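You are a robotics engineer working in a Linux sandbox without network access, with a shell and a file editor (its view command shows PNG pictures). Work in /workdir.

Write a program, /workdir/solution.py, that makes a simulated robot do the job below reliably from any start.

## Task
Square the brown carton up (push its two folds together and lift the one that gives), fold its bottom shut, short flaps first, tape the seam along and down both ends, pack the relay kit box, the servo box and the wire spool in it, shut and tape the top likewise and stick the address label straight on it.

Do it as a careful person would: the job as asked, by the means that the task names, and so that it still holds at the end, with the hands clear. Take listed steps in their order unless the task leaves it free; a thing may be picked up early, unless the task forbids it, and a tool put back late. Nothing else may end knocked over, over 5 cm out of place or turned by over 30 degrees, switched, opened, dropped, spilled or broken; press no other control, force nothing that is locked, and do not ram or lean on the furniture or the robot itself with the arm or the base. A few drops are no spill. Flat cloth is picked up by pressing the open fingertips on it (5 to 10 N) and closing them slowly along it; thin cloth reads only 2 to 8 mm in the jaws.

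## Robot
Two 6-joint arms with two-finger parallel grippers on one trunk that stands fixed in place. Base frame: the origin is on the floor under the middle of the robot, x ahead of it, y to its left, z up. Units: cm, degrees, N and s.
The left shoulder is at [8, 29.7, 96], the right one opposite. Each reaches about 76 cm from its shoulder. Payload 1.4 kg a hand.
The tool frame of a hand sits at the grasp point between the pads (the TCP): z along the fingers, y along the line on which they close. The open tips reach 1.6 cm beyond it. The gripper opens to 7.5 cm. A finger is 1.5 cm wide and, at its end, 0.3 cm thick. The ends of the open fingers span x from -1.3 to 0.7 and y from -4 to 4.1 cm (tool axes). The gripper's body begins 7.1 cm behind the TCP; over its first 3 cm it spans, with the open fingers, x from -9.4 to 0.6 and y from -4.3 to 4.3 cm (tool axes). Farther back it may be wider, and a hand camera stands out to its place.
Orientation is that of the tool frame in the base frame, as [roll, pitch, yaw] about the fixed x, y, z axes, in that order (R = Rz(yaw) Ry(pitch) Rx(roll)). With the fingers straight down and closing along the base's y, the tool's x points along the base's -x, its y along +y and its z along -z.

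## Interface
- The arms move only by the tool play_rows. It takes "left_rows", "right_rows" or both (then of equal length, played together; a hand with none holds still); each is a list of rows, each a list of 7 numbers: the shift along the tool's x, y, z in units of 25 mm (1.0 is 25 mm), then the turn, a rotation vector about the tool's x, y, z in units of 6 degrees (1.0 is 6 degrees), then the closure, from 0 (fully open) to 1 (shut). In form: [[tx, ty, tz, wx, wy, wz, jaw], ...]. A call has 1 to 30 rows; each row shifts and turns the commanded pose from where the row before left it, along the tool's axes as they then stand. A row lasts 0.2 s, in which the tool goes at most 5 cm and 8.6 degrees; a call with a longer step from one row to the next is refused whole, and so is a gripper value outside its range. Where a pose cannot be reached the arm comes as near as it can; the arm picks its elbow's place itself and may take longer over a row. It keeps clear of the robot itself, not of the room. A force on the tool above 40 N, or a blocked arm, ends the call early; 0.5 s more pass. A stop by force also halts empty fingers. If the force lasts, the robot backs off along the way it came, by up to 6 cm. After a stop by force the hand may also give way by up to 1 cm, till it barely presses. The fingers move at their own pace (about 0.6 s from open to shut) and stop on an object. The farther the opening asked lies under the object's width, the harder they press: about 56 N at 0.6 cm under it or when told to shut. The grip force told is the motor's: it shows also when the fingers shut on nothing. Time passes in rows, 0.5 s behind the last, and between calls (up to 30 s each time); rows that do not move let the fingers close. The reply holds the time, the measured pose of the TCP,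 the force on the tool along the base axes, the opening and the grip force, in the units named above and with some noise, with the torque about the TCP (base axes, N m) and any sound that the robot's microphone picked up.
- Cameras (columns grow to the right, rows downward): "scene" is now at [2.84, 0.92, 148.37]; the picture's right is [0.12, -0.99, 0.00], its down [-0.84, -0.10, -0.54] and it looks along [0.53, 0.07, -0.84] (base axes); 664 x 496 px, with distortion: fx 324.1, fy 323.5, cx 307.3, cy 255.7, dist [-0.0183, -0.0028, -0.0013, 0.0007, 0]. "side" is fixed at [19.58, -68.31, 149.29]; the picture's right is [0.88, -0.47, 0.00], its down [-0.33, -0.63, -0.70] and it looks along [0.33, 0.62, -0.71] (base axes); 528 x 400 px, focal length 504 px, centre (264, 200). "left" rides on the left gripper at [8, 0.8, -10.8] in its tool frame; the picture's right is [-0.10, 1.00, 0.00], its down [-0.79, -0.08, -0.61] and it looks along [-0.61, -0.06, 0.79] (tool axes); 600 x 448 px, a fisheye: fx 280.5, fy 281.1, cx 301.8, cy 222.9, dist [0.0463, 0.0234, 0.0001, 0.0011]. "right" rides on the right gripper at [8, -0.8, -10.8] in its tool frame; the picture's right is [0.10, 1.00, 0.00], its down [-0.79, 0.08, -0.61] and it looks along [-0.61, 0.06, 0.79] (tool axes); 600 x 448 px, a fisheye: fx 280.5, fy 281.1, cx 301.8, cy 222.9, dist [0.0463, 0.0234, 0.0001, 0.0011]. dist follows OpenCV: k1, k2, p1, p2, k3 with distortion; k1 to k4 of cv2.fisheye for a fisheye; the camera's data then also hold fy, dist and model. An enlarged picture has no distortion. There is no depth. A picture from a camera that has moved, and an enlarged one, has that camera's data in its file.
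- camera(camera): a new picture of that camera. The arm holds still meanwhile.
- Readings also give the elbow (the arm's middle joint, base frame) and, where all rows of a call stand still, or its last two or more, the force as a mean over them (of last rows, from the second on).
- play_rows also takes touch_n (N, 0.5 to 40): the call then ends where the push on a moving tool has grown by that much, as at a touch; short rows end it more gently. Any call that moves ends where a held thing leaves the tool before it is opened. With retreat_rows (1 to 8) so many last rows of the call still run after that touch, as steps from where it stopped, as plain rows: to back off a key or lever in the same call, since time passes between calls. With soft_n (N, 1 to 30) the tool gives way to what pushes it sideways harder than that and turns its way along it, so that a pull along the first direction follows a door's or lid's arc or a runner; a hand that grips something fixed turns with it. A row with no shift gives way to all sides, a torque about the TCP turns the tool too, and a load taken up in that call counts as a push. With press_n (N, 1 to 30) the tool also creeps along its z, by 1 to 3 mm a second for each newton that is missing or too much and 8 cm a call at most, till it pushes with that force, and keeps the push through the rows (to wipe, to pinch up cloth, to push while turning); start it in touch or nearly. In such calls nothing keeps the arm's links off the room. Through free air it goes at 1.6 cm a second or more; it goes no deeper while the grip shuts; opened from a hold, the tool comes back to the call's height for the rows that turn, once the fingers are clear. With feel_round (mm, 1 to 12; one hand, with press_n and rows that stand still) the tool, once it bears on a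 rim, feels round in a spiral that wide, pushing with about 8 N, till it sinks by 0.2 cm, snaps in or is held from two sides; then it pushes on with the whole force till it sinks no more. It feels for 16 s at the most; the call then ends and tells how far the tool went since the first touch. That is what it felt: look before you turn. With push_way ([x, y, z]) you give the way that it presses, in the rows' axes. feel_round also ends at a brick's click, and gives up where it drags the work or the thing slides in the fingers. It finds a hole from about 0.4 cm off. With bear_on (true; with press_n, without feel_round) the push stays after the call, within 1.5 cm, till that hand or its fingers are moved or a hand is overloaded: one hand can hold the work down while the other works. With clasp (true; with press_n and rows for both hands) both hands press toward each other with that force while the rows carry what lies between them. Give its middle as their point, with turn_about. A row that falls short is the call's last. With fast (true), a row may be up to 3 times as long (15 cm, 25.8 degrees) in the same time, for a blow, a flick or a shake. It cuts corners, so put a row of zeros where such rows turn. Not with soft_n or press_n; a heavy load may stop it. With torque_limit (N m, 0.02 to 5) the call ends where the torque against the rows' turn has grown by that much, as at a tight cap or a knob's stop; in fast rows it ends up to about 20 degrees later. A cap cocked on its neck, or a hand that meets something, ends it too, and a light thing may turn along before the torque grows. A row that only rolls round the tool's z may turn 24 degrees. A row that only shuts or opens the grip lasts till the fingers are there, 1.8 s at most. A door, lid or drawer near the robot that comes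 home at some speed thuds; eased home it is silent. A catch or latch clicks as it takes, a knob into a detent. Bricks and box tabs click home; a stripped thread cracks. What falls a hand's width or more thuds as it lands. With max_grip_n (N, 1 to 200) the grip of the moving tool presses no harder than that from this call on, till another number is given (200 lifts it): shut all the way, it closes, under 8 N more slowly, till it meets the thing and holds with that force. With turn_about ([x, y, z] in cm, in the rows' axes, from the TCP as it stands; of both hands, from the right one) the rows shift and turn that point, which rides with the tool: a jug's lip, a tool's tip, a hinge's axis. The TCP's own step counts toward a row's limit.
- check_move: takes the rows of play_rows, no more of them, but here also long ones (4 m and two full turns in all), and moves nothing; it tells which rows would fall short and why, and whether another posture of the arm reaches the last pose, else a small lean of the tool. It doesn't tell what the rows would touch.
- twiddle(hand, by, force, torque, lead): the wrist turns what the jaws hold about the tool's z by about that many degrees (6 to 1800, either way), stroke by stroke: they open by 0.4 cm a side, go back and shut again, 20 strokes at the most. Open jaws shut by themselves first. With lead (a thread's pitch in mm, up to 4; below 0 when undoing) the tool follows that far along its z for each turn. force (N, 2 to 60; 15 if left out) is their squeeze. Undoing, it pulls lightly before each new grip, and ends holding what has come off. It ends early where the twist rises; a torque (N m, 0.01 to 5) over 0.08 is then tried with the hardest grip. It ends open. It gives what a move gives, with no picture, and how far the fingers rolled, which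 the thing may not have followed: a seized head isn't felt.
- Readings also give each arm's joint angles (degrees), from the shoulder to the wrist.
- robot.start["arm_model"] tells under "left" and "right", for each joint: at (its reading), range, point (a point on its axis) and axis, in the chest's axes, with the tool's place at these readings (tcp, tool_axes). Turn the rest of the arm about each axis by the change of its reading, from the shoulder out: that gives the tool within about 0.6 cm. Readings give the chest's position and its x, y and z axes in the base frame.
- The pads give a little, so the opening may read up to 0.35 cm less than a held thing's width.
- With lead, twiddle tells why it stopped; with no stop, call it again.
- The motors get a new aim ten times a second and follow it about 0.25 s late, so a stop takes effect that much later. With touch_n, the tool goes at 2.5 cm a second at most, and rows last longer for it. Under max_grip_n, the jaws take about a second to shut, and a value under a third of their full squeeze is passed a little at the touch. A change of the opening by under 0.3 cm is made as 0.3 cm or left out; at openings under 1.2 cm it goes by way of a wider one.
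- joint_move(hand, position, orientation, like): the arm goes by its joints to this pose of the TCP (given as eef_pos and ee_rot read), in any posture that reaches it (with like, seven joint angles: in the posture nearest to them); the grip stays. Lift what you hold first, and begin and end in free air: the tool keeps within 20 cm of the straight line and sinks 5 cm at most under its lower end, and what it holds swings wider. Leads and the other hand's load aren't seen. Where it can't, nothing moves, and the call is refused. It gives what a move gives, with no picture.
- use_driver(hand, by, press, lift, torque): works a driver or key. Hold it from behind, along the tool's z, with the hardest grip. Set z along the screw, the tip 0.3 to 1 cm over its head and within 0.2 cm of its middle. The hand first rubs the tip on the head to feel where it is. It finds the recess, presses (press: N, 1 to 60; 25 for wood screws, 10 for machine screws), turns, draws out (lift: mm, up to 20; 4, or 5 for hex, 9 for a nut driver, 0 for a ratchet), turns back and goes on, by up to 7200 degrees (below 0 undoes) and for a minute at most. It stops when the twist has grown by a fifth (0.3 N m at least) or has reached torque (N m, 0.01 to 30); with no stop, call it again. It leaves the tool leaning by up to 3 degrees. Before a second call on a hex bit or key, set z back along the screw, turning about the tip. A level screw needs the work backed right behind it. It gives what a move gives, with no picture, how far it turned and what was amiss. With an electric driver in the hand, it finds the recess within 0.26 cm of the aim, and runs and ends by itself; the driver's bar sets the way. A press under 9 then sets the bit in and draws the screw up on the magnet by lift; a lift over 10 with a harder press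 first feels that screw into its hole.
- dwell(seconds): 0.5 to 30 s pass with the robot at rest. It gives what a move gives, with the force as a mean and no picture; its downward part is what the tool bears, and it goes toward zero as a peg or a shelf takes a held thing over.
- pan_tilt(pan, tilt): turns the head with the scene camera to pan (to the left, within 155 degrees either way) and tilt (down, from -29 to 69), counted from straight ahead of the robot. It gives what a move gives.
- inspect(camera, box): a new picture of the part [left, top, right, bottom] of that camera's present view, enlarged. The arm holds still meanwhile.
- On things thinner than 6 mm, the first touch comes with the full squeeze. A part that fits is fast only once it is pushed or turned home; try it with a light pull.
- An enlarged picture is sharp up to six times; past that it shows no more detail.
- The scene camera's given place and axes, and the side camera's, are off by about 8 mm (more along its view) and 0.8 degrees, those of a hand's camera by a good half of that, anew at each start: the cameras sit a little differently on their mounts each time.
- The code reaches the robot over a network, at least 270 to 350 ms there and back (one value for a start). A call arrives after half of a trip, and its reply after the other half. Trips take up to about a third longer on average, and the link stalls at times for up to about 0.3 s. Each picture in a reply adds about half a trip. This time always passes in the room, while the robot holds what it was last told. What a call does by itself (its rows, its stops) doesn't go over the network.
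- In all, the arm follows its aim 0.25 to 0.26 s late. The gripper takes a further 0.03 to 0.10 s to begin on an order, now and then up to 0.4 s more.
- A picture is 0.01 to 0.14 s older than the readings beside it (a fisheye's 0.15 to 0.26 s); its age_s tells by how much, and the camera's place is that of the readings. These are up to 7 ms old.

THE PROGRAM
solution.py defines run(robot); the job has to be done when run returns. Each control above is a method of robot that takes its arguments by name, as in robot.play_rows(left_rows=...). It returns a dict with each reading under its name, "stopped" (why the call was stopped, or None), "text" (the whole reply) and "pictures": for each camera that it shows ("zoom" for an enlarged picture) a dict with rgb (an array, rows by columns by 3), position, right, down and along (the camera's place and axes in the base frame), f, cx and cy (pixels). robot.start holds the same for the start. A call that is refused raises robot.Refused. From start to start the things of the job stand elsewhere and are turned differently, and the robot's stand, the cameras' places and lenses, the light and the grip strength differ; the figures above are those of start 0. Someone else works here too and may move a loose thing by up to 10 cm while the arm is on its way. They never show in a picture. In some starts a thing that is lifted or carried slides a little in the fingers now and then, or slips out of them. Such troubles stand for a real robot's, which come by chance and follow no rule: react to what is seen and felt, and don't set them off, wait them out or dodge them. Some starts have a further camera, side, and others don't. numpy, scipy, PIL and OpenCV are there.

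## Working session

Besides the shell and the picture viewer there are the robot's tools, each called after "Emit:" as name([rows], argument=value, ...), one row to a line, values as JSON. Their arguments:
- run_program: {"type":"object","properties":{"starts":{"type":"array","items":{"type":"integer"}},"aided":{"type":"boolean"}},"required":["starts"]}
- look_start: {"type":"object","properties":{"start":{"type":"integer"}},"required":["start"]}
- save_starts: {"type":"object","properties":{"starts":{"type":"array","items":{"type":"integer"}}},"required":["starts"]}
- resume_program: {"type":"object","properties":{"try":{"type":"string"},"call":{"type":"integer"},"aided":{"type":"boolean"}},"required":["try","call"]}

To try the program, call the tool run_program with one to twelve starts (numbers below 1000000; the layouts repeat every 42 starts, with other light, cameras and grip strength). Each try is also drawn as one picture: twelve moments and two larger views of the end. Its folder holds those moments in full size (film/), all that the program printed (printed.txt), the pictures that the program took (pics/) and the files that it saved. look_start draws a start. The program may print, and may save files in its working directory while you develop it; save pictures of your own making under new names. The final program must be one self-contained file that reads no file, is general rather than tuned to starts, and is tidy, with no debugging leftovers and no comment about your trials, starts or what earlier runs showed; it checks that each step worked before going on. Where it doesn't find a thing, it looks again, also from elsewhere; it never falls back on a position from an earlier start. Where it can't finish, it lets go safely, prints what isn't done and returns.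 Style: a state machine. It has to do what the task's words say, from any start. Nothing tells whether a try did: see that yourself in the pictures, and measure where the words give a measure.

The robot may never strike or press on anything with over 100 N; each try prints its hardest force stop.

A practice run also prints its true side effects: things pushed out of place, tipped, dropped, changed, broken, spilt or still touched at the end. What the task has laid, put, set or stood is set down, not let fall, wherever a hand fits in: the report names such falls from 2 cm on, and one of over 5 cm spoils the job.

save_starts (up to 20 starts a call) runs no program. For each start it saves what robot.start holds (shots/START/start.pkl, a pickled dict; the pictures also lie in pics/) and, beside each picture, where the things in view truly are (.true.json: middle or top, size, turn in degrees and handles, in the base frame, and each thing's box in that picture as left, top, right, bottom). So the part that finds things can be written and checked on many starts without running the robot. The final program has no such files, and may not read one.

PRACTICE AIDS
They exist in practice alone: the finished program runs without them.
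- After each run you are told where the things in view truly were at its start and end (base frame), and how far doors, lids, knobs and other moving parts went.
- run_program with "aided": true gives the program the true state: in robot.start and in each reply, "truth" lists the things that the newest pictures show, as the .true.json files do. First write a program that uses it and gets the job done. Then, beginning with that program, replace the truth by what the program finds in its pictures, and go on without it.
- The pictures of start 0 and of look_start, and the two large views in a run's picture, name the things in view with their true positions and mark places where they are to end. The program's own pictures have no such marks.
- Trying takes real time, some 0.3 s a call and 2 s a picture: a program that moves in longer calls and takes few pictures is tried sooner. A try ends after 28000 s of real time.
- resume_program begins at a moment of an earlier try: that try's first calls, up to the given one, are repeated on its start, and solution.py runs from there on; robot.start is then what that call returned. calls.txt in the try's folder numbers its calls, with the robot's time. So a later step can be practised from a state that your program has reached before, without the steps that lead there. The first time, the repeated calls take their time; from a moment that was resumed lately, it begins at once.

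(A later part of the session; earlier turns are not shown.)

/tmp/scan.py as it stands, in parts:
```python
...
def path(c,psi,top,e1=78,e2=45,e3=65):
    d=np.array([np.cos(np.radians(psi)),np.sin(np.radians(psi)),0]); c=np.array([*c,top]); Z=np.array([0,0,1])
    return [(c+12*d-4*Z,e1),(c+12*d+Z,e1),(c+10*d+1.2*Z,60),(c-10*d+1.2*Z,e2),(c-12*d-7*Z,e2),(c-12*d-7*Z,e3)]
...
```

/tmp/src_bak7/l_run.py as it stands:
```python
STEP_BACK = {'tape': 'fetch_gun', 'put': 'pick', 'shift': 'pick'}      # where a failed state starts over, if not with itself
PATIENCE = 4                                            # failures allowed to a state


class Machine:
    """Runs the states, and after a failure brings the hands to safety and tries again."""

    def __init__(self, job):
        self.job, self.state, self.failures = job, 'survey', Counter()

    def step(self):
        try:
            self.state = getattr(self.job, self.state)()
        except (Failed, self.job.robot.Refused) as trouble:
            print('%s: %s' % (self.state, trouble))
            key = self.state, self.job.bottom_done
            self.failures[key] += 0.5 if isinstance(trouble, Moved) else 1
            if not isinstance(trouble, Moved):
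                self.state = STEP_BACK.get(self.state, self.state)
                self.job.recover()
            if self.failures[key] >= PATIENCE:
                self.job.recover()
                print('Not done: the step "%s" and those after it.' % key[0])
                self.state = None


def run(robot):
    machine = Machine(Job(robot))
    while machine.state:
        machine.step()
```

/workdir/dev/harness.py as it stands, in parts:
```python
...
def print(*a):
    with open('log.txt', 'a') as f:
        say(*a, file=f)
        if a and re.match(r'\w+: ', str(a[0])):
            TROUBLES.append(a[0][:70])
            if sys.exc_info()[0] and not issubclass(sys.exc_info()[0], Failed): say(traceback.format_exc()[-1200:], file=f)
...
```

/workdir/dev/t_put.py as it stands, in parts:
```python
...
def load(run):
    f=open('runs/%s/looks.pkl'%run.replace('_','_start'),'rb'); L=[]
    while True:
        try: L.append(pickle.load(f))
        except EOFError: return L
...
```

```bash
cd /workdir && cat src/j_worker.py src/l_run.py src/i_eyes.py dev/harness.py
```

```text
# ---------------------------------------------------------------- what all steps share

RAISED = vec(0, -10, 60, 35, 90, 0)                     # joint angles that leave the table in view
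FINDERS = {'gun': find_gun, 'label': find_label, **{name: lambda shot, name=name: find_item(shot, name) for name in ITEMS}}
Held = namedtuple('Held', 'name grip place')            # the place is where it can be set down


class Worker:
    """Looks at the carton and the things, moves the carton, and takes up and sets down things."""

    def __init__(self, robot):
        self.robot, self.room, self.carton, self.held = robot, Room(), None, {}
        self.gun_home, self.doubted = None, np.zeros(3)
        self.arms = Arms(robot, lambda: self.room.boxes() + (self.carton.panels() if self.carton else []))
        self.eyes = Eyes(robot, self.arms)

    def raise_arms(self, *hands):
        goals = {hand: forward(hand, RAISED)[2:] for hand in hands or HANDS}
        far = {hand: goal for hand, goal in goals.items() if np.linalg.norm(goal[0] - self.arms.aim[hand][0]) > 3}
        if far:
            self.arms.travel(far)
        for hand in goals:
            self.arms.resettle(hand)

    def look(self, *guesses, refolded=False):
        """Finds how the carton stands, close to a guess if it can, else by a search of the table; returns the picture."""
        guesses = guesses or (self.carton,)
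        for attempt in range(4):
            centre = guesses[0].centre
            fit = CartonFit(self.eyes.close_up(centre, 24), centre)
            seen = max((fit.best(guess, guess.loose_flaps(refolded)) for guess in guesses), key=fit.score)
            if fit.doubt(seen) < 0.2 and np.linalg.norm(seen.centre - centre) < 6:
                self.carton = seen
                return fit.shot
            self.raise_arms()
            pan = heading(centre) + (0, 25, -25, 0)[attempt]
            guesses = (seen,) if fit.doubt(seen) < 0.2 else find_carton(self.eyes.turn_head(pan, 57), self.carton) or guesses
        raise Failed('the carton is not to be made out')

    def still_there(self):
        """Looks again when the hands have come near, as the carton may have been moved meanwhile."""
        before = self.carton
        fit = CartonFit(self.eyes.close_up(before.centre, 24), before.centre)
        seen = fit.best(before, rigid=True)
        if np.abs(seen.points - before.points)[WALLS].max() > 1.3 and fit.score(seen) > fit.score(before) + 15:
            self.carton = seen
            raise Moved('the carton has been moved')

    def views(self):
        """Pictures of the table from one side to the other, first wide and then enlarged."""
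        for pan in (0, 40, -40, 70, -70):
            yield self.eyes.turn_head(pan, 57)
        for x, y in ((32, 20), (56, 16), (44, -14), (46, -46), (26, 46), (60, 44), (18, -50)):
            yield self.eyes.close_up(vec(x, y, TABLE), 23)

    def find(self, name):
        """Looks for a thing where it was last seen, then all round; behind the carton it counts as being where it was."""
        self.raise_arms()
        finder, last = FINDERS[name], self.room.places.get(name)

        def closely(rough):
            return finder(self.eyes.close_up(placed(ROLL * 0.7 if name == 'gun' else 3 * Z, rough), 19 if name == 'gun' else 14))

        place = None if last is None else closely(last)
        hidden = last is not None and self.eyes.view.hides(self.carton.hull(), placed(3 * Z, last))
        if place is None:
            rough = first_found(map(finder, islice(self.views(), 2 if hidden else None)))
            if rough is None and not hidden:
                raise Failed('the %s is not to be seen' % name)
            place = last if rough is None else first_found((closely(rough), rough))
        self.room.places[name] = place

    def close_look(self, hand, name):
        """How far a thing lies from where it is thought to be, as the hand above it sees it."""
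        shot, place = self.eyes.from_hand(hand), self.room.places[name]
        seen = find_handle(shot, place) if name == 'gun' else find_item(shot, name)
        if seen is not None and np.linalg.norm(seen[:2] - place[:2]) < 2.5:
            return np.r_[seen[:2] - place[:2], 0]
        doubted, self.doubted = self.doubted, place
        if np.linalg.norm(doubted[:2] - place[:2]) > 1:
            self.room.places[name] = place if seen is None or name == 'gun' else seen
            raise Moved('the %s has been moved' % name)
        return np.zeros(3)

    # -- moving the carton

    def approach(self, plan, jaw):
        self.arms.travel({hand: poses[0] for hand, poses in plan.poses.items()}, jaw)
        self.still_there()

    def play(self, plan, steps, **options):
        return self.arms.follow([{hand: poses[k] for hand, poses in plan.poses.items()} for k in steps], **options)

    def by_flaps(self, plan, pause=None, seconds=0):
        """Takes hold of flaps, goes through the plan and lets go."""
        hands, count, before = list(plan.poses), len(next(iter(plan.poses.values()))), self.carton
        self.approach(plan, 0.5 if before.tilt == 0 else 0.07)
        self.play(plan, [1], step=1.2)
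        if before.tilt:
            self.arms.grip(hands, 0.7)
            self.play(plan, [2], step=0.5, jaws=dict.fromkeys(hands, 0.82), jaws_over=(0, 0.6))
        held = self.arms.grip(hands, 1) > 0.1
        if held:
            self.play(plan, range(2, pause or count - 1), step=1.5)
            if pause:
                self.arms.wait(seconds)
                self.play(plan, range(pause, count - 1), step=1.5)
            self.carton = plan.goal
        self.arms.grip(hands, 0.55)
        self.play(plan, [-1 if held else 0], step=1.5)
        self.raise_arms(*hands)
        self.look(*((self.carton, before) if before.tilt else ()))
        if not held:
            raise Failed('the flap was missed')

    def by_clasp(self, plan):
        """Carries the carton between the fingertips."""
        self.approach(plan, 1)
        self.play(plan, [1], step=0.6)
        courses = [{hand: poses[k] for hand, poses in plan.poses.items()} for k in range(1, len(plan.poses[LEFT]) - 1)]
        force = 9 if self.carton.flaps[4:].min() > 80 or self.carton.flaps[:4].min() > 80 else 4
        self.arms.follow([{hand: pressing(hand, pose, force * unit(poses[OTHER[hand]][0] - pose[0])) for hand, pose in poses.items()}
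                          for poses in courses], step=1)
        self.carton = plan.goal
        self.play(plan, [-2, -1], step=0.6)
        self.raise_arms()
        self.look()

    def bring(self, ideal, plan, good=1.0, spread=30):
        """Takes the standing carton to a place where `plan` can be done, if it isn't at one, and returns that plan."""
        for attempt in range(4):
            self.carton = self.carton.facing(ideal[2])
            made = plan(self.carton)
            if attempt == 3 or made and made.score >= good:
                break
            _, way = first_good(stations(self.room, self.carton, ideal, spread),
                                lambda goal: weakest(plan_move(self.room, self.carton, goal), lambda: plan(goal)), good + 0.4)
            if not way and not made:
                halfway = self.carton.toward(self.carton.but(place=ideal), 0.5)
                _, way = first_good(stations(self.room, self.carton, halfway.place, 10), lambda goal: plan_move(self.room, self.carton, goal))
            if not way or made and made.score > way.score - 0.3:
                break
            (self.by_flaps if len(way.poses) == 1 else self.by_clasp)(way)
            good = min(good, way.score / 2)
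        if not made:
            raise Failed('there is no room to work on the carton')
        return made

    # -- taking up and setting down

    def take_up(self, hand, name, grip, poses, width):
        """Goes down through the first two poses and shuts the jaws on a thing of that width."""
        arms = self.arms
        arms.travel({hand: poses[0]}, 0.2 if name == 'gun' else 0)
        off = self.close_look(hand, name)
        arms.line(hand, *[(p + off, R) for p, R in poses[:2]], step=1)
        if abs(arms.grip([hand], 1) - width) > 0.7:
            arms.grip([hand], 0)
            arms.line(hand, poses[0], step=1.5)
            raise Failed('the %s was missed' % name)
        self.held[hand] = Held(name, grip, self.room.places.pop(name) + off)
        arms.load[hand] = in_tool(grip, GUN_BALLS + vec(0, 0, 0, 1.5) if name == 'gun' else item_balls(name))

    def let_go(self, hand, opening):
        self.arms.grip([hand], max(0, 1 - opening / 7.5))
        self.arms.load[hand] = ()
        return self.held.pop(hand)

    def check_hold(self, hand):
        if self.arms.opening(hand) < 1:
            raise Failed('the %s has slipped from the hand' % self.let_go(hand, 7.5).name)

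    def take_gun(self, grip):
        place = self.room.places['gun']
        grasp = gun_grasp(place, grip)
        self.take_up(RIGHT, 'gun', grip, [backed(grasp, 7), grasp], 2 * HANDLE[1])
        self.gun_home = place if self.gun_home is None else self.gun_home
        self.arms.line(RIGHT, laden(gun_grasp(self.held[RIGHT].place, grip, 3), grip), step=0.7)

    def lay_gun(self, place):
        """Lowers the gun from just above a place, until the table bears it, and lets go."""
        grip = self.held[RIGHT].grip
        self.arms.line(RIGHT, laden(gun_grasp(place, grip, 2.5), grip), step=1)
        self.check_hold(RIGHT)
        self.arms.line(RIGHT, laden(gun_grasp(place, grip), grip, 0.5), gun_grasp(place, grip, -0.2), step=0.4)
        self.let_go(RIGHT, 6)
        self.room.places['gun'] = place
        self.arms.line(RIGHT, backed(gun_grasp(place, grip), 7), step=1.5)

    def move_gun(self, goal):
        plan = plan_gun_move(self.room, self.carton, self.room.places['gun'], goal)
        if not plan:
            raise Failed('there is no room to move the gun')
        self.take_gun(plan.goal)
        self.arms.line(RIGHT, *[laden(pose, plan.goal) for pose in plan.poses[RIGHT][2:-2]], step=1.2)
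        self.lay_gun(goal)
        self.find('gun')

    def set_down(self, hand, place=None):
        """Sets down what a hand holds, at a place or else where it was taken from."""
        name, grip, home = self.held[hand]
        place = home if place is None else place
        if name == 'gun':
            self.arms.travel({RIGHT: laden(gun_grasp(place, grip, 7), grip)})
            self.lay_gun(place)
        else:
            plan = plan_pick(self.room, self.carton, name, hand, grip, place)
            if not plan:
                raise Failed('there is no room to set the %s down' % name)
            self.arms.travel({hand: plan.poses[hand][2]})
            self.check_hold(hand)
            self.arms.line(hand, plan.poses[hand][1], step=0.7)
            self.let_go(hand, 7.5)
            self.room.places[name] = place
            self.arms.line(hand, plan.poses[hand][0], step=1.5)

    def recover(self):
        """Takes the push off the work, lifts the hands, sets down what they hold and looks at the carton."""
        arms = self.arms
        low = {hand: arms.pose(hand) for hand in HANDS if arms.point(hand)[2] < TABLE + 24}
        if RIGHT in low and RIGHT in self.held and self.held[RIGHT].name == 'gun':
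            low[RIGHT] = laden(low[RIGHT], self.held[RIGHT].grip)
        if low:
            on_flaps = {hand: 0.7 for hand in low if 0.15 < arms.opening(hand) < 0.6}
            arms.follow([low], step=0.7, jaws=on_flaps)
            arms.follow([{hand: (p + 7 * Z, R) for hand, (p, R) in low.items()}], step=1)
        for hand in list(self.held):
            self.check_hold(hand)
            self.set_down(hand)
        self.raise_arms()
        if self.carton:
            self.look(refolded=True)


class Stroke:
    """Runs the gun's roller over the carton: x counts toward its far end and z from its top."""

    def __init__(self, arms, eyes, carton):
        self.arms, self.eyes, self.carton = arms, eyes, carton
        self.side, self.aside, self.heard = 0.0, 0.0, ''        # aside: how far the roller is beside its reading

    def roller(self):
        return self.arms.point(RIGHT, in_tool(WORK_GRIP, ROLLER))

    def sight(self):
        """Sees by how much the roller is off the seam beyond what the arm's readings tell."""
        off = find_roller(self.eyes.close_up(self.roller(), 14), self.roller(), self.arms.pose(RIGHT)[1] @ WORK_GRIP.R[2])
        if off is not None:
            self.step_aside(self.aside - off @ self.carton.R[:, 1])

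    def step_aside(self, by):
        self.side, self.aside = self.side + by, self.aside - by

    def command(self, x, z, steepness, push=(0, 0)):
        pose = laden(gun_pose(self.carton, x, self.side, z, steepness), WORK_GRIP)
        return pressing(RIGHT, pose, self.carton.R @ vec(push[0], 0, push[1]), in_tool(WORK_GRIP, ROLLER))

    def go(self, x, z, steepness, push=(0, 0), step=0.5):
        """Goes there, pushing along x and z with so many newtons, and returns the x and z that it got to."""
        if not self.arms.line(RIGHT, self.command(x, z, steepness, push), step=step):
            raise Failed('the gun is held up')
        self.heard += ''.join(re.findall('heard:.*', self.arms.reply['text']))
        x, y, z = (self.roller() - self.carton.on_top(0, 0)) @ self.carton.R
        self.side = np.clip(self.side - 0.35 * np.clip(y + self.aside, -1, 1), -4, 4)
        return x, z

    def up_far_end(self):
        """Rolls up the far wall, lifts over its edge and starts along the top; returns the height of the top."""
        for push, shift in ((7, 0), (9, 1.3), (9, -2.6)):
            self.step_aside(shift)
            self.go(15, -TAPE_DOWN, FAR_WALL, step=1)
            self.go(14, -TAPE_DOWN, FAR_WALL)
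            x, _ = self.go(12, -TAPE_DOWN, FAR_WALL, (-push, 0))
            wall, _ = self.go(x, -1.4, FAR_WALL, (-push, 0))
            if 'rip' in self.heard:
                break
        else:
            raise Failed('the tape does not stick')
        self.go(wall, -0.3, FAR_WALL, (-5, 0))
        self.go(wall, 0.3, FAR_WALL, (-3, 0))
        self.go(wall + 1, 0.6, FAR_WALL)
        self.go(wall + 1, 2.9, FAR_WALL)
        x, _ = self.go(wall - 0.9, 2.9, FAR_WALL)
        _, z = self.go(2 * wall - 2.2 - x, 1, FAR_WALL - 2, (0, -3))
        z = self.along([wall - 1.6, wall - 3.2], [FAR_WALL - 3, FAR_WALL - 6], z)
        self.sight()
        return self.along((5, 3), (82, FIRST_STRETCH), z)

    def along(self, places, slopes, z):
        """Rolls along the top, each step pressing anew from the height that it has found."""
        for x, steepness in zip(places, slopes):
            _, z = self.go(x, z, steepness, (0, -8), 0.7)
        return z

    def down_near_end(self, z):
        level, edge = self.along(np.linspace(1, -7, 5), np.linspace(FIRST_STRETCH, NEAR_WALL, 6)[1:], z), -7
        for along in np.arange(-8, -16, -0.5):
            x, z = self.go(along, level, NEAR_WALL, (0, -8 if along > -10 else -7))
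            edge = x if z > level - 0.25 else edge
            if z < level - 0.8:
                break
        for push, shift in ((7, 0), (9, 1.3), (9, -2.6)):
            self.step_aside(shift)
            self.go(edge - 2.4, level - 2.6, NEAR_WALL)
            self.heard = ''
            wall, _ = self.go(edge - 1.6, level - 2.8, NEAR_WALL, (push, 0))
            self.go(wall, level - 1.5 - TAPE_DOWN, NEAR_WALL, (push, 0))
            if 'rip' in self.heard:
                break
        stuck = 'rip' in self.heard
        for steepness in (40, 48, CUTTING, CUTTING + 8):
            if self.heard.rfind('snap') <= self.heard.rfind('rip'):
                self.go(wall, level - 1.5 - TAPE_DOWN, steepness, (5, 0))
        for x, z, steepness in GUN_COURSE[-2:]:
            self.go(x, z, steepness, step=1)
        return stuck and self.heard.rfind('snap') > self.heard.rfind('rip')


STEP_BACK = {'tape': 'fetch_gun', 'put': 'check_in', 'shift': 'pick', 'turn_round': 'pick', 'fold_long': 'fold_short'}
PATIENCE, MOST_VISITS = 4, 24                           # failures allowed to a state, and how often it may run at all


class Machine:
    """Runs the states. After a failure it brings the hands to safety and starts that state, or the one before, over."""

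    def __init__(self, job):
        self.job, self.state, self.upset = job, 'survey', False
        self.failures, self.visits = Counter(), Counter()

    def step(self):
        key = self.state, self.job.bottom_done
        self.visits[key] += 1
        if self.failures[key] >= PATIENCE or self.visits[key] > MOST_VISITS:
            return self.give_up()
        try:
            if self.upset:
                self.job.recover()
                self.upset = False
            self.state = getattr(self.job, self.state)()
        except Moved as change:
            print('%s: %s' % (self.state, change))
        except Exception as trouble:
            print('%s: %s' % (self.state, trouble))
            self.failures[key] += 1
            self.state, self.upset = STEP_BACK.get(self.state, self.state), True

    def give_up(self):
        print('Not done: the step "%s" and those after it.' % self.state)
        self.state = None
        for action in (self.job.recover, lambda: self.job.arms.grip(HANDS, 0)):
            try:
                action()
            except Exception as trouble:
                print('While letting go: %s' % trouble)


def run(robot):
    machine = Machine(Job(robot))
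    while machine.state:
        machine.step()
class Eyes:
    """Takes pictures with the head camera and the hand cameras."""

    def __init__(self, robot, arms):
        self.robot, self.arms = robot, arms
        self.mount, self.grey, self.view = np.zeros(6), None, None

    def _shot(self, picture):
        balls = np.vstack([self.arms.balls(hand) for hand in HANDS])
        return Shot(picture, self.mount, self.grey, balls + vec(0, 0, 0, 0.8))

    def turn_head(self, pan, tilt):
        self.robot.pan_tilt(pan=float(pan), tilt=float(np.clip(tilt, 30, 68)))
        self.view = self._shot(self.robot.camera(camera='scene')['pictures']['scene'])
        self.grey = self.view.grey
        return self.view

    def calibrate(self):
        """Looks round, finds how the camera sits on its mount and returns the pictures."""
        shots = [self.turn_head(pan, tilt) for pan, tilt in ((0, 57), (0, 36), (32, 62), (-32, 62))]
        self.mount = find_mount(shots, shots[0].free)
        return [shot.mounted(self.mount) for shot in shots]

    def close_up(self, point, radius):
        """An enlarged picture of what lies within the radius of a point."""
        way = unit(point - self.view.origin)
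        if way @ self.view.axes[2] < cos(16):
            self.turn_head(heading(way), np.degrees(np.arcsin(-way[2])))
        middle, half = self.view.pixels(point), radius * self.view.scale(point) * vec(1.33, 1)
        box = np.clip([middle - half, middle + half], 0, (self.view.width, self.view.height))
        return self._shot(self.robot.inspect(camera='scene', box=[int(v) for v in box.ravel()])['pictures']['zoom'])

    def from_hand(self, hand):
        return Shot(self.robot.camera(camera=hand)['pictures'][hand])




# ================================================================ DEV HARNESS (not part of the final program)
import os, glob, pickle, copyreg, time, traceback
np.set_printoptions(precision=1, suppress=True, linewidth=200, legacy='1.25')
def startno():
    m = re.search(r'start(\d+)', os.getcwd()); return int(m.group(1)) if m else 0
def sig(r): return np.r_[r['time_s'] / 5, r['left_eef_pos'], r['right_eef_pos'], r['left_grip_width'], r['right_grip_width']]
def dump(c): return c and (c.place, c.tilt, c.corner, c.flaps, c.contents)
def show(c): return '%s t%d c%.0f f%s' % (c.place, c.tilt, c.corner, c.flaps.round().astype(int))
class Spy:
    def __init__(s, robot): s.robot, s.start, s.Refused, s.n, s.truth, s.fresh, s.heard = robot, robot.start, robot.Refused, 0, {}, {}, []
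    def __getattr__(s, name):
        def call(**k):
            s.n += 1; r = getattr(s.robot, name)(**k)
            if r.get('pictures'):
                s.fresh = {t['name']: t for t in r.get('truth') or []}; s.truth.update(s.fresh)
                for kind, pic in r['pictures'].items(): s.job.log(kind, pic)
            if r.get('stopped') and 'touch' not in r['stopped'] and 'as was asked' not in r['stopped']: print('  STOP@%d' % s.n, r['stopped'][:110])
            if 'out of reach' in r['text'] or 'would meet' in r['text']: print('  SHORT@%d' % s.n, [l for l in r['text'].split('\n') if 'reach' in l or 'meet' in l][0][:230], [np.round(r[h + '_joint angles']) for h in HANDS])
            s.heard += [l[7:] for l in r['text'].split('\n') if l.startswith('heard')]
            return r
        return call
NAMES = ['brown carton' + (' %s wall' % w if w != 'front' else '') for w in ('front', 'right', 'back', 'left')] + \
        ['brown carton %s %s flap' % (w, e) for e in ('bottom', 'top') for w in ('front', 'right', 'back', 'left')]
def true_carton(T, expected, flipped):
    have = [k for k in range(12) if NAMES[k] in T and 'centre' in T[NAMES[k]]]
    if len(have) < 2: return None
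    P = np.array([T[NAMES[k]]['centre'] for k in have]); old = expected.other_end().flaps if flipped else expected.flaps
    fl = [T[NAMES[k]]['now'] if k in have else None for k in range(4, 12)]
    fl = [f if f is not None else (fl[(k + 2) % 4 + k // 4 * 4] or old[k]) for k, f in enumerate(fl)]
    cs = [180 - T[n]['now'] if 'back' in n else T[n]['now'] for n in NAMES[1:4] if n in T]
    corner = cs[0] if cs else expected.corner
    best = None
    for tilt in (0, 90, -90, 180):
        M = Carton(vec(0, 0, 0), tilt, corner, fl).middles[have]; a, b = M - M.mean(0), P - P.mean(0)
        h = np.degrees(np.arctan2((a[:, 0] * b[:, 1] - a[:, 1] * b[:, 0]).sum(), (a[:, :2] * b[:, :2]).sum()))
        t = P.mean(0) - rz(h) @ M.mean(0); e = np.abs(M @ rz(h).T + [t[0], t[1], 0] - P).mean()
        if best is None or e < best[0]: best = (e, Carton(vec(t[0], t[1], h), tilt, corner, fl))
    c = best[1].other_end() if flipped else best[1]
    if best[0] > .3: print('   (truth misfit %.1f)' % best[0])
    if c.tilt == 0: return c.facing(expected.place[2])
    if c.tilt == -expected.tilt: c = Carton(c.place + vec(0, 0, 180), -c.tilt, c.corner, c.flaps[[2, 3, 0, 1, 6, 7, 4, 5]])
    return c.but(place=vec(*c.place[:2], expected.place[2] + wrap(c.place[2] - expected.place[2])))
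class DevJob(Job):
    def log(s, kind, pic):
        pic = dict(pic); pic['rgb'] = cv2.imencode('.jpg', pic['rgb'], [1, 95])[1]
        with open('looks.pkl', 'ab') as f:
            pickle.dump(('hand' if kind in HANDS else kind, s.machine.state, pic, s.eyes.mount, s.eyes.grey, np.vstack([s.arms.balls(h) for h in HANDS]), dict(s.room.places),
                         {h: s.arms.pose(h) for h in HANDS}, dump(s.carton), s.robot.fresh, dict(n=s.robot.n, cam=kind, aim=dict(s.arms.aim), opening={h: s.arms.opening(h) for h in HANDS}, bottom_done=s.bottom_done,
                         held={h: (v.name, tuple(v.grip), v.place) for h, v in s.held.items()})), f)
    def look(s, *guesses, **k):
        before = s.carton
        shot = Job.look(s, *guesses, **k)
        t = true_carton(s.robot.fresh, s.carton, s.bottom_done)
        if VERBOSE and np.abs(before.points - s.carton.points).max() > .6: print('  see', show(s.carton), 'off', s.carton.place - before.place)
        if t is not None and np.abs(t.points - s.carton.points)[:4].max() > .8: print('  TRUE', show(t), 'seen', show(s.carton))
        elif t is not None and np.abs(t.flaps - s.carton.flaps)[:4].max() > 4: print('  true flaps', t.flaps[:4].round().astype(int))
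        if s.carton.contents or s.machine.state == 'check_in': print('  in', *['%s%s' % (n[:3], np.r_[(np.array(s.robot.fresh[n]['centre']) - s.carton.at(0, 0, -DEPTH / 2)) @ s.carton.R, wrap(s.robot.fresh[n]['yaw'] - s.carton.place[2], 180), s.robot.fresh[n].get('tilt', 0)]) for n in ITEMS if n in s.robot.fresh and np.linalg.norm(s.robot.fresh[n]['centre'] - s.carton.centre) < 12])
        return shot
    def close_look(s, hand, name):
        off = Job.close_look(s, hand, name); print('  close', name[:5], off[:2]); return off
    def bring(s, *a, **k):
        t = time.process_time(); p = Job.bring(s, *a, **k); print('  bring', s.carton.place, '%.1f cpu%.0f' % (p.score, time.process_time() - t)); return p
    def save(s):
        s.arms.play({LEFT: [s.arms.aim[LEFT]]})
        d = {k: v for k, v in s.__dict__.items() if k not in ('robot', 'arms', 'eyes', 'room', 'carton', 'held', 'machine')}
        v = s.eyes.view
        with open('state4.pkl', 'ab') as f:
            pickle.dump((sig(s.arms.reply), d, dump(s.carton), s.room.__dict__, (s.arms.aim, s.arms.jaw, s.arms.load, s.arms.astray), (s.eyes.mount, s.eyes.grey, v and v.picture), s.robot.n,
                         {h: (v.name, tuple(v.grip), v.place) for h, v in s.held.items()}, s.machine.state), f)
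    def restore(s):
        for f in sorted(glob.glob('/workdir/runs/*_start%d/state4.pkl' % startno()))[::-1]:
            with open(f, 'rb') as fh:
                while True:
                    try: e = pickle.load(fh)
                    except EOFError: break
                    if np.abs(e[0] - sig(s.robot.start)).max() < .5:
                        s.__dict__.update(e[1]); s.carton = e[2] and Carton(*e[2]); s.room.__dict__.update(e[3])
                        s.arms.aim, s.arms.jaw, s.arms.load, s.arms.astray = e[4]; s.eyes.mount, s.eyes.grey, pic = e[5]; s.eyes.view = pic and s.eyes._shot(pic); s.robot.n = e[6]
                        s.held = {h: Held(v[0], Grip(*v[1]), v[2]) for h, v in e[7].items()}; s.machine.state = e[8]
                        return True
        print('NO SAVED STATE')
say = print
def print(*a):
    with open('log.txt', 'a') as f:
        say(*a, file=f)
        if a and re.match(r'\w+: ', str(a[0])):
            TROUBLES.append(a[0][:70])
            if sys.exc_info()[0] and not issubclass(sys.exc_info()[0], Failed): say(traceback.format_exc()[-1200:], file=f)
import sys
TROUBLES = []
_go0, _sight0 = Stroke.go, Stroke.sight
def _go1(s, x, z, e, push=(0, 0), step=0.5):
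    r = _go0(s, x, z, e, push, step)
    with open('tape.txt', 'a') as f: say('@%d go %.1f %.1f e%d %s sd%.1f m%s' % (s.arms.robot.n, x, z, e, vec(*push), s.side, (s.roller() - s.carton.on_top(0, 0)) @ s.carton.R), *re.findall('heard:(.*)', s.arms.reply['text']), file=f)
    return r
def _sight1(s): _sight0(s); print('  aside %.1f' % s.aside)
Stroke.go, Stroke.sight = _go1, _sight1
def LOG(what, value, shrink, arms):
    with open('sq.txt', 'a') as f: say(what, value, '%.1f' % shrink, arms.point(LEFT), arms.point(RIGHT), np.array(arms.reply['right_force']), file=f)
def run(robot):
    spy = Spy(robot); spy.job = job = DevJob(spy); job.machine = m = Machine(job)
    if robot.start['time_s'] > 0: job.restore()
    RESUMED(job); t0 = time.time()
    stop = lambda: STOP_AT in (m.state, (m.state, job.bottom_done))
    try:
        while m.state and not stop() and sum(m.failures.values()) <= MAX_FAILS:
            job.save(); print('%s @%d t=%d' % (m.state, spy.n, job.arms.reply['time_s']), *Counter(' '.join(spy.heard).replace(',', '').split()).items()); spy.heard.clear()
            m.step()
    except Exception: print(traceback.format_exc()[-900:])
    job.save(); print('end %s @%d t=%d real=%d cpu=%d' % (m.state, spy.n, job.arms.reply['time_s'], time.time() - t0, time.process_time()), *spy.heard)
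    say('end', m.state, job.bottom_done, TROUBLES[:4])
    if QUIET: robot.pan_tilt(pan=150, tilt=-25)
VERBOSE, STOP_AT, MAX_FAILS, QUIET = True, 'never', 2.9, True
RESUMED = lambda job: None
```

```bash
cd /workdir && for s in 1 3 10; do echo == $s; cat runs/064_start$s/sq.txt | head -36; done; grep -n "def lift_fold" -A45 runs/061_start2/solution.py | head -70
```

```text
== 1
ramp 12 0.5 [48.6  4.4 75.2] [ 49.7 -30.3  75.4] [-4.3 -9.   2.5]
ramp 14 0.7 [48.6  4.4 75.2] [ 50.2 -30.1  77. ] [  1.5 -10.4  -4. ]
ramp 14 0.9 [48.5  4.4 75.2] [ 50.3 -29.9  78.9] [ 2.  -9.  -4.6]
ramp 20 1.3 [48.5  4.2 75.3] [ 50.3 -29.7  79. ] [  1.6 -12.8  -2. ]
ramp 25 1.6 [48.4  4.1 75.3] [ 50.7 -29.5  79.2] [ -1.7 -15.4   2.4]
ramp 29 1.9 [48.4  4.1 75.3] [ 50.9 -29.2  79.5] [  0.8 -18.6   0. ]
ramp 32 2.2 [48.4  4.  75.3] [ 51.2 -29.   79.7] [  1.7 -22.7  -1.2]
ramp 32 2.3 [48.4  4.  75.3] [ 51.5 -28.9  80. ] [  3.  -22.6  -0.9]
ramp 32 2.4 [48.4  4.  75.3] [ 51.6 -28.9  80.4] [  3.9 -24.   -1.2]
arc 22 1.8 [48.4  4.5 75.2] [ 51.7 -29.   81.8] [  1.7 -15.4  -1.8]
arc 33 2.0 [48.4  4.7 75.1] [ 51.4 -28.6  84. ] [  1.4 -12.1  -1.4]
arc 45 2.7 [48.4  4.8 75. ] [ 51.6 -27.8  86.6] [  2.2 -12.3  -0.7]
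ramp 12 0.5 [48.   6.6 75.2] [ 49.8 -28.   75.1] [ 2.  -7.6  0.1]
ramp 14 0.7 [48.1  6.6 75.2] [ 50.3 -27.9  76.5] [ 1.3 -9.4 -4.8]
ramp 14 0.8 [48.   6.6 75.2] [ 50.3 -27.8  78.4] [ 2.  -9.2 -4.4]
ramp 20 1.2 [48.   6.4 75.2] [ 50.4 -27.5  78.5] [  4.2 -13.1   1.5]
ramp 25 1.5 [48.   6.4 75.2] [ 50.6 -27.2  78.6] [  1.6 -18.2  -1.4]
ramp 29 1.9 [48.   6.3 75.3] [ 50.9 -27.   78.8] [  8.4 -23.4  -0.4]
ramp 32 2.0 [47.9  6.2 75.3] [ 51.1 -26.9  79. ] [  7.1 -22.5  -0.7]
ramp 32 2.1 [47.9  6.2 75.3] [ 51.2 -26.8  79.2] [  5.4 -22.8  -0.3]
ramp 32 2.2 [47.9  6.3 75.3] [ 51.4 -26.7  79.6] [  2.1 -23.2  -1.4]
arc 22 1.6 [47.9  6.7 75.2] [ 51.5 -26.9  81. ] [  2.2 -14.8  -1.8]
arc 33 1.8 [47.9  6.8 75.1] [ 51.3 -26.6  83.3] [  0.7 -12.8  -1.2]
arc 45 2.5 [47.9  6.9 75.1] [ 51.6 -25.8  85.7] [  1.5 -12.7   0.1]
ramp 12 0.5 [47.2  4.8 75.3] [ 49.6 -29.8  75.4] [  1.3 -10.8  -3.8]
ramp 14 0.7 [47.2  4.9 75.3] [ 50.  -29.6  77.2] [  1.1 -11.6  -4.2]
ramp 14 0.8 [47.2  4.9 75.3] [ 50.1 -29.5  79. ] [ 1.6 -9.5 -3.6]
ramp 20 1.2 [47.2  4.8 75.3] [ 50.1 -29.2  79.1] [  3.2 -14.7  -0.8]
ramp 25 1.5 [47.3  4.7 75.3] [ 50.3 -29.   79.2] [  2.7 -19.   -1.1]
ramp 29 1.8 [47.2  4.6 75.4] [ 50.5 -28.7  79.4] [  3.2 -20.6  -0.9]
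ramp 32 2.1 [47.2  4.5 75.4] [ 50.7 -28.5  79.7] [  4.4 -23.   -1.1]
ramp 32 2.1 [47.2  4.6 75.4] [ 50.9 -28.5  79.9] [  4.6 -23.   -0.8]
ramp 32 2.2 [47.2  4.6 75.4] [ 51.  -28.4  80.1] [  3.8 -23.7  -1.4]
arc 22 1.7 [47.2  5.  75.2] [ 51.1 -28.5  81.7] [  1.9 -16.5  -1.9]
arc 33 2.0 [47.2  5.1 75.1] [ 51.1 -28.   84.3] [  1.6 -12.   -0.7]
arc 45 2.7 [47.2  5.2 75.2] [ 51.4 -27.2  86.8] [  2.6 -12.2  -0.2]
== 3
ramp 12 0.3 [46.4 15.  74. ] [ 42.8 -20.4  74.5] [ 2.2 -7.7 -2. ]
ramp 14 0.5 [46.4 15.  74. ] [ 43.1 -20.2  76. ] [ -2.8 -15.4  -5.8]
ramp 14 0.7 [46.4 15.  74. ] [ 43.5 -20.2  77.7] [ -1.5 -12.   -4.6]
ramp 20 1.0 [46.4 15.  74. ] [ 43.6 -19.8  78.2] [ -1.  -17.7  -1.1]
ramp 25 1.2 [46.3 14.9 74.1] [ 43.6 -19.7  78.2] [  3.  -19.2   0.9]
ramp 29 1.5 [46.3 14.8 74. ] [ 43.7 -19.5  78.2] [  4.  -23.8  -1.1]
ramp 32 1.6 [46.3 14.8 74.1] [ 43.7 -19.4  78.3] [ -1.  -26.8  -2.1]
ramp 32 1.6 [46.3 14.8 74.1] [ 43.8 -19.4  78.4] [ -2.2 -27.3  -1.9]
ramp 32 1.7 [46.3 14.8 74.1] [ 44.  -19.4  78.7] [ -2.4 -30.2  -2.4]
arc 22 2.1 [46.4 15.1 74. ] [ 44.6 -18.7  80.6] [ -4.  -17.6   3.9]
arc 33 3.1 [46.4 15.3 74. ] [ 44.6 -17.5  83.1] [  0.3 -11.    0.4]
arc 45 5.0 [46.5 15.3 74. ] [ 44.6 -15.6  85.4] [ 0.3 -7.2 -0.5]
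arc 60 8.8 [46.5 15.3 73.9] [ 44.6 -11.8  88. ] [-5.4 -6.8  1.8]
arc 75 12.4 [46.5 15.3 73.9] [44.4 -8.1 89.3] [-5.4 -6.5 -1.2]
arc 90 16.2 [46.5 15.3 73.9] [44.7 -4.3 89.7] [-6.9 -6.4 -0.7]
arc 100 17.8 [46.5 15.3 73.9] [44.5 -2.7 88.9] [ -7.6 -10.8  -0.8]
arc 107 18.8 [46.5 15.3 73.9] [44.2 -1.6 88.3] [ -8.9 -13.2  -1.4]
== 10
ramp 12 0.3 [36.6  6.6 74.8] [ 40.  -28.5  73.7] [ 3.5 -8.1 -2.8]
ramp 14 0.5 [36.7  6.6 74.8] [ 40.2 -28.3  75.2] [  1.5 -10.3  -3.3]
ramp 14 0.6 [36.6  6.6 74.8] [ 40.3 -28.2  77. ] [ 1.7 -9.3 -3.3]
ramp 20 0.9 [36.7  6.5 74.9] [ 40.3 -28.   77.1] [  0.6 -12.   -1.5]
ramp 25 1.1 [36.7  6.4 75. ] [ 40.3 -27.8  77.1] [  5.3 -19.6  -2.4]
ramp 29 1.2 [36.7  6.4 75. ] [ 40.4 -27.7  77.1] [  2.3 -19.3   2.3]
ramp 32 1.4 [36.7  6.3 75. ] [ 40.3 -27.6  77.2] [  5.3 -24.8  -0.1]
ramp 32 1.5 [36.7  6.3 75. ] [ 40.4 -27.6  77.5] [  1.6 -22.1   1.3]
ramp 32 1.5 [36.7  6.3 75. ] [ 40.5 -27.5  77.6] [  3.9 -22.9  -1.4]
arc 22 1.2 [36.6  6.6 74.8] [ 41.3 -27.5  79.5] [  4.1 -16.4  -0.4]
arc 33 1.5 [36.7  6.7 74.8] [ 41.5 -27.   82.1] [  2.8 -13.4   0.4]
arc 45 2.1 [36.7  6.8 74.7] [ 41.9 -26.3  84.6] [  3.6 -13.9   1.2]
ramp 12 0.3 [36.4  7.9 75. ] [ 40.1 -27.2  73.7] [ 0.1 -8.6 -4.1]
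ramp 14 0.4 [36.4  7.9 75. ] [ 40.1 -27.1  75.1] [ 1.4 -9.  -3.9]
ramp 14 0.6 [36.4  7.9 75. ] [ 40.2 -26.9  77. ] [ 0.2 -9.5 -3.1]
ramp 20 0.9 [36.4  7.8 75.1] [ 40.2 -26.7  77.1] [  0.6 -13.5   2.1]
ramp 25 1.1 [36.4  7.7 75.2] [ 40.3 -26.6  77.1] [  4.4 -17.1   1.1]
ramp 29 1.3 [36.4  7.7 75.2] [ 40.3 -26.4  77.1] [  1.6 -22.1   3. ]
ramp 32 1.4 [36.5  7.6 75.2] [ 40.3 -26.4  77.2] [  1.5 -23.    3.1]
ramp 32 1.5 [36.5  7.6 75.2] [ 40.4 -26.4  77.3] [  4.3 -22.5  -1.7]
ramp 32 1.5 [36.5  7.6 75.2] [ 40.5 -26.3  77.6] [  3.6 -22.1  -0.7]
arc 22 1.2 [36.4  7.9 75.1] [ 41.2 -26.2  79.4] [  2.6 -17.5  -1. ]
arc 33 1.5 [36.4  8.  74.9] [ 41.5 -25.7  82.1] [  2.4 -14.5  -0.6]
arc 45 2.1 [36.4  8.1 75. ] [ 41.8 -25.   84.7] [  3.  -14.3   0.7]
ramp 12 0.3 [35.1  9.3 74.7] [ 39.2 -25.9  73.7] [  3.6 -10.3  -2.4]
ramp 14 0.5 [35.1  9.3 74.8] [ 39.6 -25.8  75.4] [  2.1 -11.2  -4.9]
ramp 14 0.6 [35.1  9.3 74.8] [ 39.6 -25.6  77. ] [  1.5 -11.   -3.9]
ramp 20 0.9 [35.1  9.2 74.8] [ 39.5 -25.4  77.2] [  6.5 -14.2  -1.4]
ramp 25 1.1 [35.1  9.1 74.9] [ 39.7 -25.3  77.3] [  4.7 -18.    0.4]
ramp 29 1.3 [35.1  9.  74.9] [ 39.8 -25.1  77.4] [  3.6 -20.5   0.7]
ramp 32 1.5 [35.2  9.  74.9] [ 39.9 -25.   77.4] [  7.5 -23.8  -0.7]
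ramp 32 1.5 [35.2  9.  74.9] [ 40.2 -24.9  77.8] [  3.8 -23.8  -0.5]
ramp 32 1.6 [35.2  9.  74.9] [ 40.4 -24.9  78. ] [  4.8 -21.7  -0.9]
arc 22 1.3 [35.1  9.3 74.8] [ 40.8 -24.8  79.7] [  2.5 -17.5  -0.9]
arc 33 1.6 [35.1  9.3 74.7] [ 40.8 -24.5  82.2] [  1.7 -15.4  -0.2]
arc 45 2.1 [35.1  9.5 74.7] [ 41.1 -23.8  84.7] [  3.1 -14.8   0.1]
1913:    def lift_fold(self, plan):
1914-        arms, flat = self.arms, self.carton
1915-        along, R = flat.R[:, 0], {hand: plan.poses[hand][0][1] for hand in HANDS}
1916-        tips = {hand: plan.poses[hand][0][0] + R[hand] @ TIP for hand in HANDS}
1917-        arms.travel({hand: tip_at(tips[hand] + 5 * Z, R[hand]) for hand in HANDS}, 1)
1918-        self.still_there()
1919-        arms.follow([{hand: tip_at(tips[hand] + 1.8 * Z, R[hand]) for hand in HANDS}], step=1.2)
1920-        for hand in HANDS:
1921-            arms.shift(hand, -3.3 * Z, step=0.3, touch_n=10)
1922-            tips[hand][2] = arms.point(hand)[2]
1923-        table, hover = tips[RIGHT][2], 0.55
1924-        for inward in (0, 1, 2, 3, 3.7):
1925-            arms.play({RIGHT: between(arms.aim[RIGHT], tip_at(tips[RIGHT] - inward * along + hover * Z, R[RIGHT]), 2)})
1926-            hover += 0.6 * (table + 0.3 - arms.point(RIGHT)[2])
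1927-        tips = {LEFT: arms.point(LEFT), RIGHT: vec(*arms.point(RIGHT)[:2], table + hover)}
1928-
1929-        def push(force, tip):
1930-            goals = {LEFT: pressing(LEFT, tip_at(tips[LEFT], R[LEFT]), 0.7 * force * along - 3 * Z),
1931-                     RIGHT: pressing(RIGHT, tip_at(tip, R[RIGHT]), -force * along)}
1932-            return {hand: between(arms.aim[hand], goal, max(4, steps_between(arms.aim[hand], goal, 1.5, 4))) for hand, goal in goals.items()}
1933-
1934-        arms.play(push(6, tips[RIGHT]))
1935-        span, fold = (arms.point(RIGHT) - arms.point(LEFT)) @ along, tips[RIGHT] + 0.8 * Z
1936-        for force in (6, 12, 17, 22, 27, 32):
1937-            moved = arms.play(push(force, fold))
1938-            if not moved or (arms.point(RIGHT) - arms.point(LEFT)) @ along < span - 3:
1939-                break
1940-        fold[2] -= 0.8
1941-        for angle, force in ((6, 14), (15, 10), (30, 7), (45, 6), (60, 5), (75, 4), (90, 3), (100, 2), (107, 2)):
1942-            arms.play(push(force, fold_arc(flat, fold, [angle])[0]))
1943-        arms.wait(6)
1944-        arms.line(RIGHT, *[tip_at(tip + 0.6 * along, R[RIGHT]) for tip in fold_arc(flat, fold, (90, 75, 60, 45))], step=1.5)
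1945-        arms.follow([{LEFT: tip_at(tips[LEFT] + 2.5 * (Z - 0.7 * along), R[LEFT]),
1946-                      RIGHT: tip_at(fold_arc(flat, fold, [45])[0] + 2 * along + 5 * Z, R[RIGHT])}], step=1.5)
1947-        self.carton = flat.but(corner=60, place=flat.place - np.r_[along[:2] * (1 + WIDTH / 2 * (1 - cos(60))), 0])
1948-
1949-    def drag(self, goal):
1950-        """Slides the flat carton toward a goal, by at most 45 degrees."""
1951-        flat, arms = self.carton, self.arms
1952-        angle = wrap(goal.place[2] - flat.place[2])
1953-        goal = goal.but(place=vec(*goal.place[:2], flat.place[2] + angle))
1954-        goal = flat.toward(goal, 1 / np.ceil(abs(angle) / 45 + 0.01))
1955-        plan = plan_drag(self.room, flat, goal)
1956-        if not plan:
1957-            raise Failed('the flat carton cannot be slid')
1958-        above = lambda k, z: {hand: (poses[k][0] + z * Z, poses[k][1]) for hand, poses in plan.poses.items()}
```

```bash
cd /workdir && cat tools/build.py tools/ed.py; ls dev runs | head -150 | tr '\n' ' '; cat runs/064_start1/log.txt; python3 - <<'E'
import json
d=json.load(open('/workdir/start0/pics/000_scene.true.json')) if __import__('os').path.exists('/workdir/start0/pics/000_scene.true.json') else None
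print(d if d is None else str(d)[:1500])
E
```

```text
"""build.py -> dev/prog.py;  build.py final -> solution.py;  build.py dev 'python code' -> solution.py with the harness"""
import glob,sys
s=''.join(open(f).read() for f in sorted(glob.glob('/workdir/src/*.py'))).rstrip()+'\n'
open('/workdir/dev/prog.py','w').write(s)
if sys.argv[1:2]==['final']: open('/workdir/solution.py','w').write(s)
if sys.argv[1:2]==['dev']: open('/workdir/solution.py','w').write(s+open('/workdir/dev/harness.py').read()+'\n'.join(open(a).read() if a.endswith('.py') else a for a in sys.argv[2:])+'\n')
print(len(s.split('\n')),'lines')
def sub(f,a,b):
    f='/workdir/src/'+f+'.py'; s=open(f).read(); assert s.count(a)==1,(f,a[:60],s.count(a)); open(f,'w').write(s.replace(a,b))
def between(f,a,b,new):
    """replace from the start of a up to the start of b (None: end of file)"""
    f='/workdir/src/'+f+'.py'; s=open(f).read(); assert s.count(a)==1,(f,a[:60],s.count(a)); i=s.index(a); j=s.index(b,i+1) if b else len(s); open(f,'w').write(s[:i]+new+s[j:])
dev: __pycache__ coll.py d.py ex.py harness.py lay.py layouts.py lib0.py lib1.py looks.py mock.py mock2.py mock_extra.py old_room_for.txt prog.py scan_clasp.py scan_over.py st.py state surv.py t_body.py t_cal.py t_close.py t_crop.py t_fit.py t_fit2.py t_near.py t_pack.py t_plan1.py t_plan2.py t_plan3.py t_put.py t_roller.py t_slot.py t_slot2.py t_static.py t_surv.py t_survey.py t_tips.py x_old.py x_probe.py x_trace.py  runs: 004_start11 005_start11 006_start11 007_start11 008_start11 009_start11 010_start11 011_start11 012_start11 013_start11 014_start11 015_start11 016_start11 017_start11 017_start53 017_start95 018_start11 018_start53 019_start11 020_start11 021_start11 022_start11 023_start11 024_start11 025_start11 026_start11 027_start37 028_start11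 029_start11 030_start11 031_start11 032_start11 033_start11 034_start11 035_start11 036_start11 037_start11 038_start11 039_start11 040_start11 041_start11 042_start11 043_start11 044_start11 045_start11 046_start11 047_start11 048_start11 049_start11 050_start14 050_start18 050_start21 050_start26 050_start27 050_start3 050_start31 050_start33 050_start37 050_start40 050_start7 050_start9 051_start18 051_start21 051_start27 051_start31 051_start40 051_start9 052_start0 052_start11 052_start18 053_start11 053_start53 054_start0 054_start11 055_start0 055_start11 056_start11 057_start11 058_start11 059_start11 060_start11 061_start0 061_start1 061_start10 061_start12 061_start2 061_start3 061_start4 061_start5 061_start6 061_start8 062_start11 063_start1 063_start10 063_start13 063_start15 063_start18 063_start2 063_start20 063_start3 063_start5 063_start6 064_start1 064_start10 064_start2 survey @1 t=1
  see [  51.4  -15.2 -107.8] t90 c2 f[0 0 0 0 0 0 0 0] off [-0.1  0.3 -0.9]
park_gun @12 t=21
square_up @13 t=28
  see [ 50.6 -14.7 -94. ] t90 c2 f[0 0 0 0 0 0 0 0] off [-0.8  0.5 13.8]
square_up @24 t=59
  see [ 50.4 -12.7 -92.5] t90 c2 f[0 0 0 0 0 0 0 0] off [-0.3  2.   1.5]
square_up: the carton stayed flat
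square_up @55 t=118
  see [ 50.2 -10.7 -90.1] t90 c2 f[0 0 0 0 0 0 0 0] off [-0.1  2.   2.4]
square_up: the carton stayed flat
square_up @89 t=183
  see [ 50.1 -14.3 -91. ] t90 c2 f[0 0 0 0 0 0 0 0] off [-0.1 -3.5 -0.9]
square_up @103 t=222
  see [ 49.6 -12.3 -89.5] t90 c2 f[0 0 0 0 0 0 0 0] off [-0.5  2.1  1.5]
square_up: the carton stayed flat
end square_up @134 t=281 real=391 cpu=43
None
```

```bash
cd /workdir && python3 - <<'E'
import pickle
f=open('runs/064_start1/looks.pkl','rb')
L=[]
while True:
    try: L.append(pickle.load(f))
    except EOFError: break
print(len(L), [(e[0],e[1],e[10]['n']) for e in L])
for k,v in L[-1][9].items(): print(k, {a:b for a,b in v.items() if a not in('name','box')})
E
```

```text
21 [('scene', 'survey', 4), ('scene', 'survey', 6), ('scene', 'survey', 8), ('scene', 'survey', 10), ('zoom', 'survey', 11), ('zoom', 'square_up', 15), ('zoom', 'square_up', 23), ('zoom', 'square_up', 26), ('zoom', 'square_up', 53), ('zoom', 'square_up', 54), ('zoom', 'square_up', 56), ('zoom', 'square_up', 58), ('scene', 'square_up', 86), ('zoom', 'square_up', 87), ('zoom', 'square_up', 88), ('zoom', 'square_up', 90), ('zoom', 'square_up', 94), ('zoom', 'square_up', 102), ('zoom', 'square_up', 105), ('zoom', 'square_up', 132), ('zoom', 'square_up', 133)]
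brown carton {'centre': [49.4, -4.8, 74.2], 'size': [21.0, 10.1, 0.4], 'yaw': -89.0, 'tilt': 0, 'foot_top_z': [74.0, 74.3]}
relay kit box {'centre': [48.1, 17.3, 75.5], 'size': [8.2, 5.2, 3.0], 'yaw': -75.0, 'tilt': 0, 'foot_top_z': [74.0, 77.0]}
brown carton inside {'top': [44.9, -4.9, 81.8], 'size': [19.8, 13.8], 'yaw': -89.0}
servo box {'centre': [38.6, 17.2, 75.7], 'size': [6.4, 4.6, 3.4], 'yaw': 132.0, 'tilt': 0, 'foot_top_z': [74.0, 77.4]}
wire spool {'centre': [33.8, 4.4, 75.6], 'size': [5.2, 5.2, 3.2], 'yaw': 9.0, 'tilt': 0, 'foot_top_z': [74.0, 77.2]}
address label {'centre': [60.1, 17.9, 81.5], 'size': [7.6, 11.4, 0.0], 'yaw': -90.0, 'tilt': 0, 'foot_top_z': [81.4, 81.6]}
```

```bash
cd /workdir && python3 - <<'E'
import pickle
for run in ('064_start1','064_start3'):
    f=open('runs/%s/looks.pkl'%run,'rb')
    L=[]
    while True:
        try: L.append(pickle.load(f))
        except EOFError: break
    for e in L[4:14]: print(e[0],e[10]['n'],[(k.replace('brown carton','c'),v.get('now')) for k,v in e[9].items() if 'carton' in k])
for k,v in L[5][9].items():
    if 'wall' in k: print(k, {a:b for a,b in v.items() if a not in('name','box')})
E
ls shots 2>/dev/null | head -3; grep -n "truth" runs/018_start11/solution.py | head
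```

```text
zoom 11 [('c', None), ('c inside', None)]
zoom 15 [('c', None), ('c inside', None), ('c left wall', 2.0), ('c back wall', 178.0), ('c right wall', 2.0), ('c left bottom flap', 0.0), ('c front bottom flap', 0.0), ('c back top flap', 0.0), ('c right bottom flap', -0.0), ('c back bottom flap', 0.0), ('c left top flap', 0.0), ('c front top flap', 0.0)]
zoom 23 [('c', None), ('c inside', None)]
zoom 26 [('c', None), ('c inside', None), ('c right wall', 2.0), ('c left wall', 2.0), ('c left bottom flap', 0.0), ('c right bottom flap', -0.0), ('c back wall', 178.0), ('c back bottom flap', 0.0), ('c front bottom flap', 0.1), ('c back top flap', 0.0), ('c left top flap', 0.0)]
zoom 53 [('c', None), ('c inside', None)]
zoom 54 [('c', None), ('c inside', None)]
zoom 56 [('c', None), ('c inside', None)]
zoom 58 [('c', None), ('c inside', None), ('c right wall', 2.0), ('c left wall', 2.0), ('c left bottom flap', 0.1), ('c right bottom flap', 0.0), ('c back wall', 178.0), ('c back bottom flap', 0.2), ('c front bottom flap', 0.1), ('c back top flap', 0.2), ('c left top flap', 0.1)]
scene 86 [('c', None), ('c inside', None)]
zoom 87 [('c', None), ('c inside', None)]
scene 12 [('c', None), ('c inside', None)]
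zoom 13 [('c', None), ('c inside', None)]
scene 16 [('c', None), ('c inside', None)]
zoom 17 [('c', None), ('c inside', None)]
hand 19 [('c', None), ('c inside', None), ('c right top flap', -0.0), ('c right wall', 2.0), ('c back top flap', 0.0), ('c back wall', 178.0), ('c right bottom flap', -0.0), ('c back bottom flap', 0.0)]
zoom 29 [('c', None), ('c inside', None)]
scene 33 [('c', None), ('c inside', None), ('c right wall', 2.0), ('c left wall', 2.0), ('c right bottom flap', -0.0), ('c back wall', 178.0), ('c left bottom flap', 0.0), ('c left top flap', 0.0), ('c right top flap', -0.0), ('c back bottom flap', 0.0), ('c front bottom flap', 0.0), ('c back top flap', 0.0)]
zoom 34 [('c', None), ('c inside', None), ('c right wall', 2.0), ('c left wall', 2.0), ('c right bottom flap', -0.0), ('c back wall', 178.0), ('c left bottom flap', 0.0), ('c left top flap', 0.0), ('c right top flap', -0.0), ('c back bottom flap', 0.0), ('c front bottom flap', 0.0), ('c back top flap', 0.0)]
zoom 67 [('c', None), ('c inside', None)]
zoom 70 [('c', None), ('c inside', None), ('c back bottom flap', 0.0), ('c right bottom flap', -0.0), ('c back wall', 132.7), ('c front bottom flap', 1.1), ('c right wall', 47.3), ('c left bottom flap', 0.0), ('c left wall', 47.3), ('c back top flap', -0.0), ('c right top flap', -0.0), ('c front top flap', 0.1)]
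0
1
10
```

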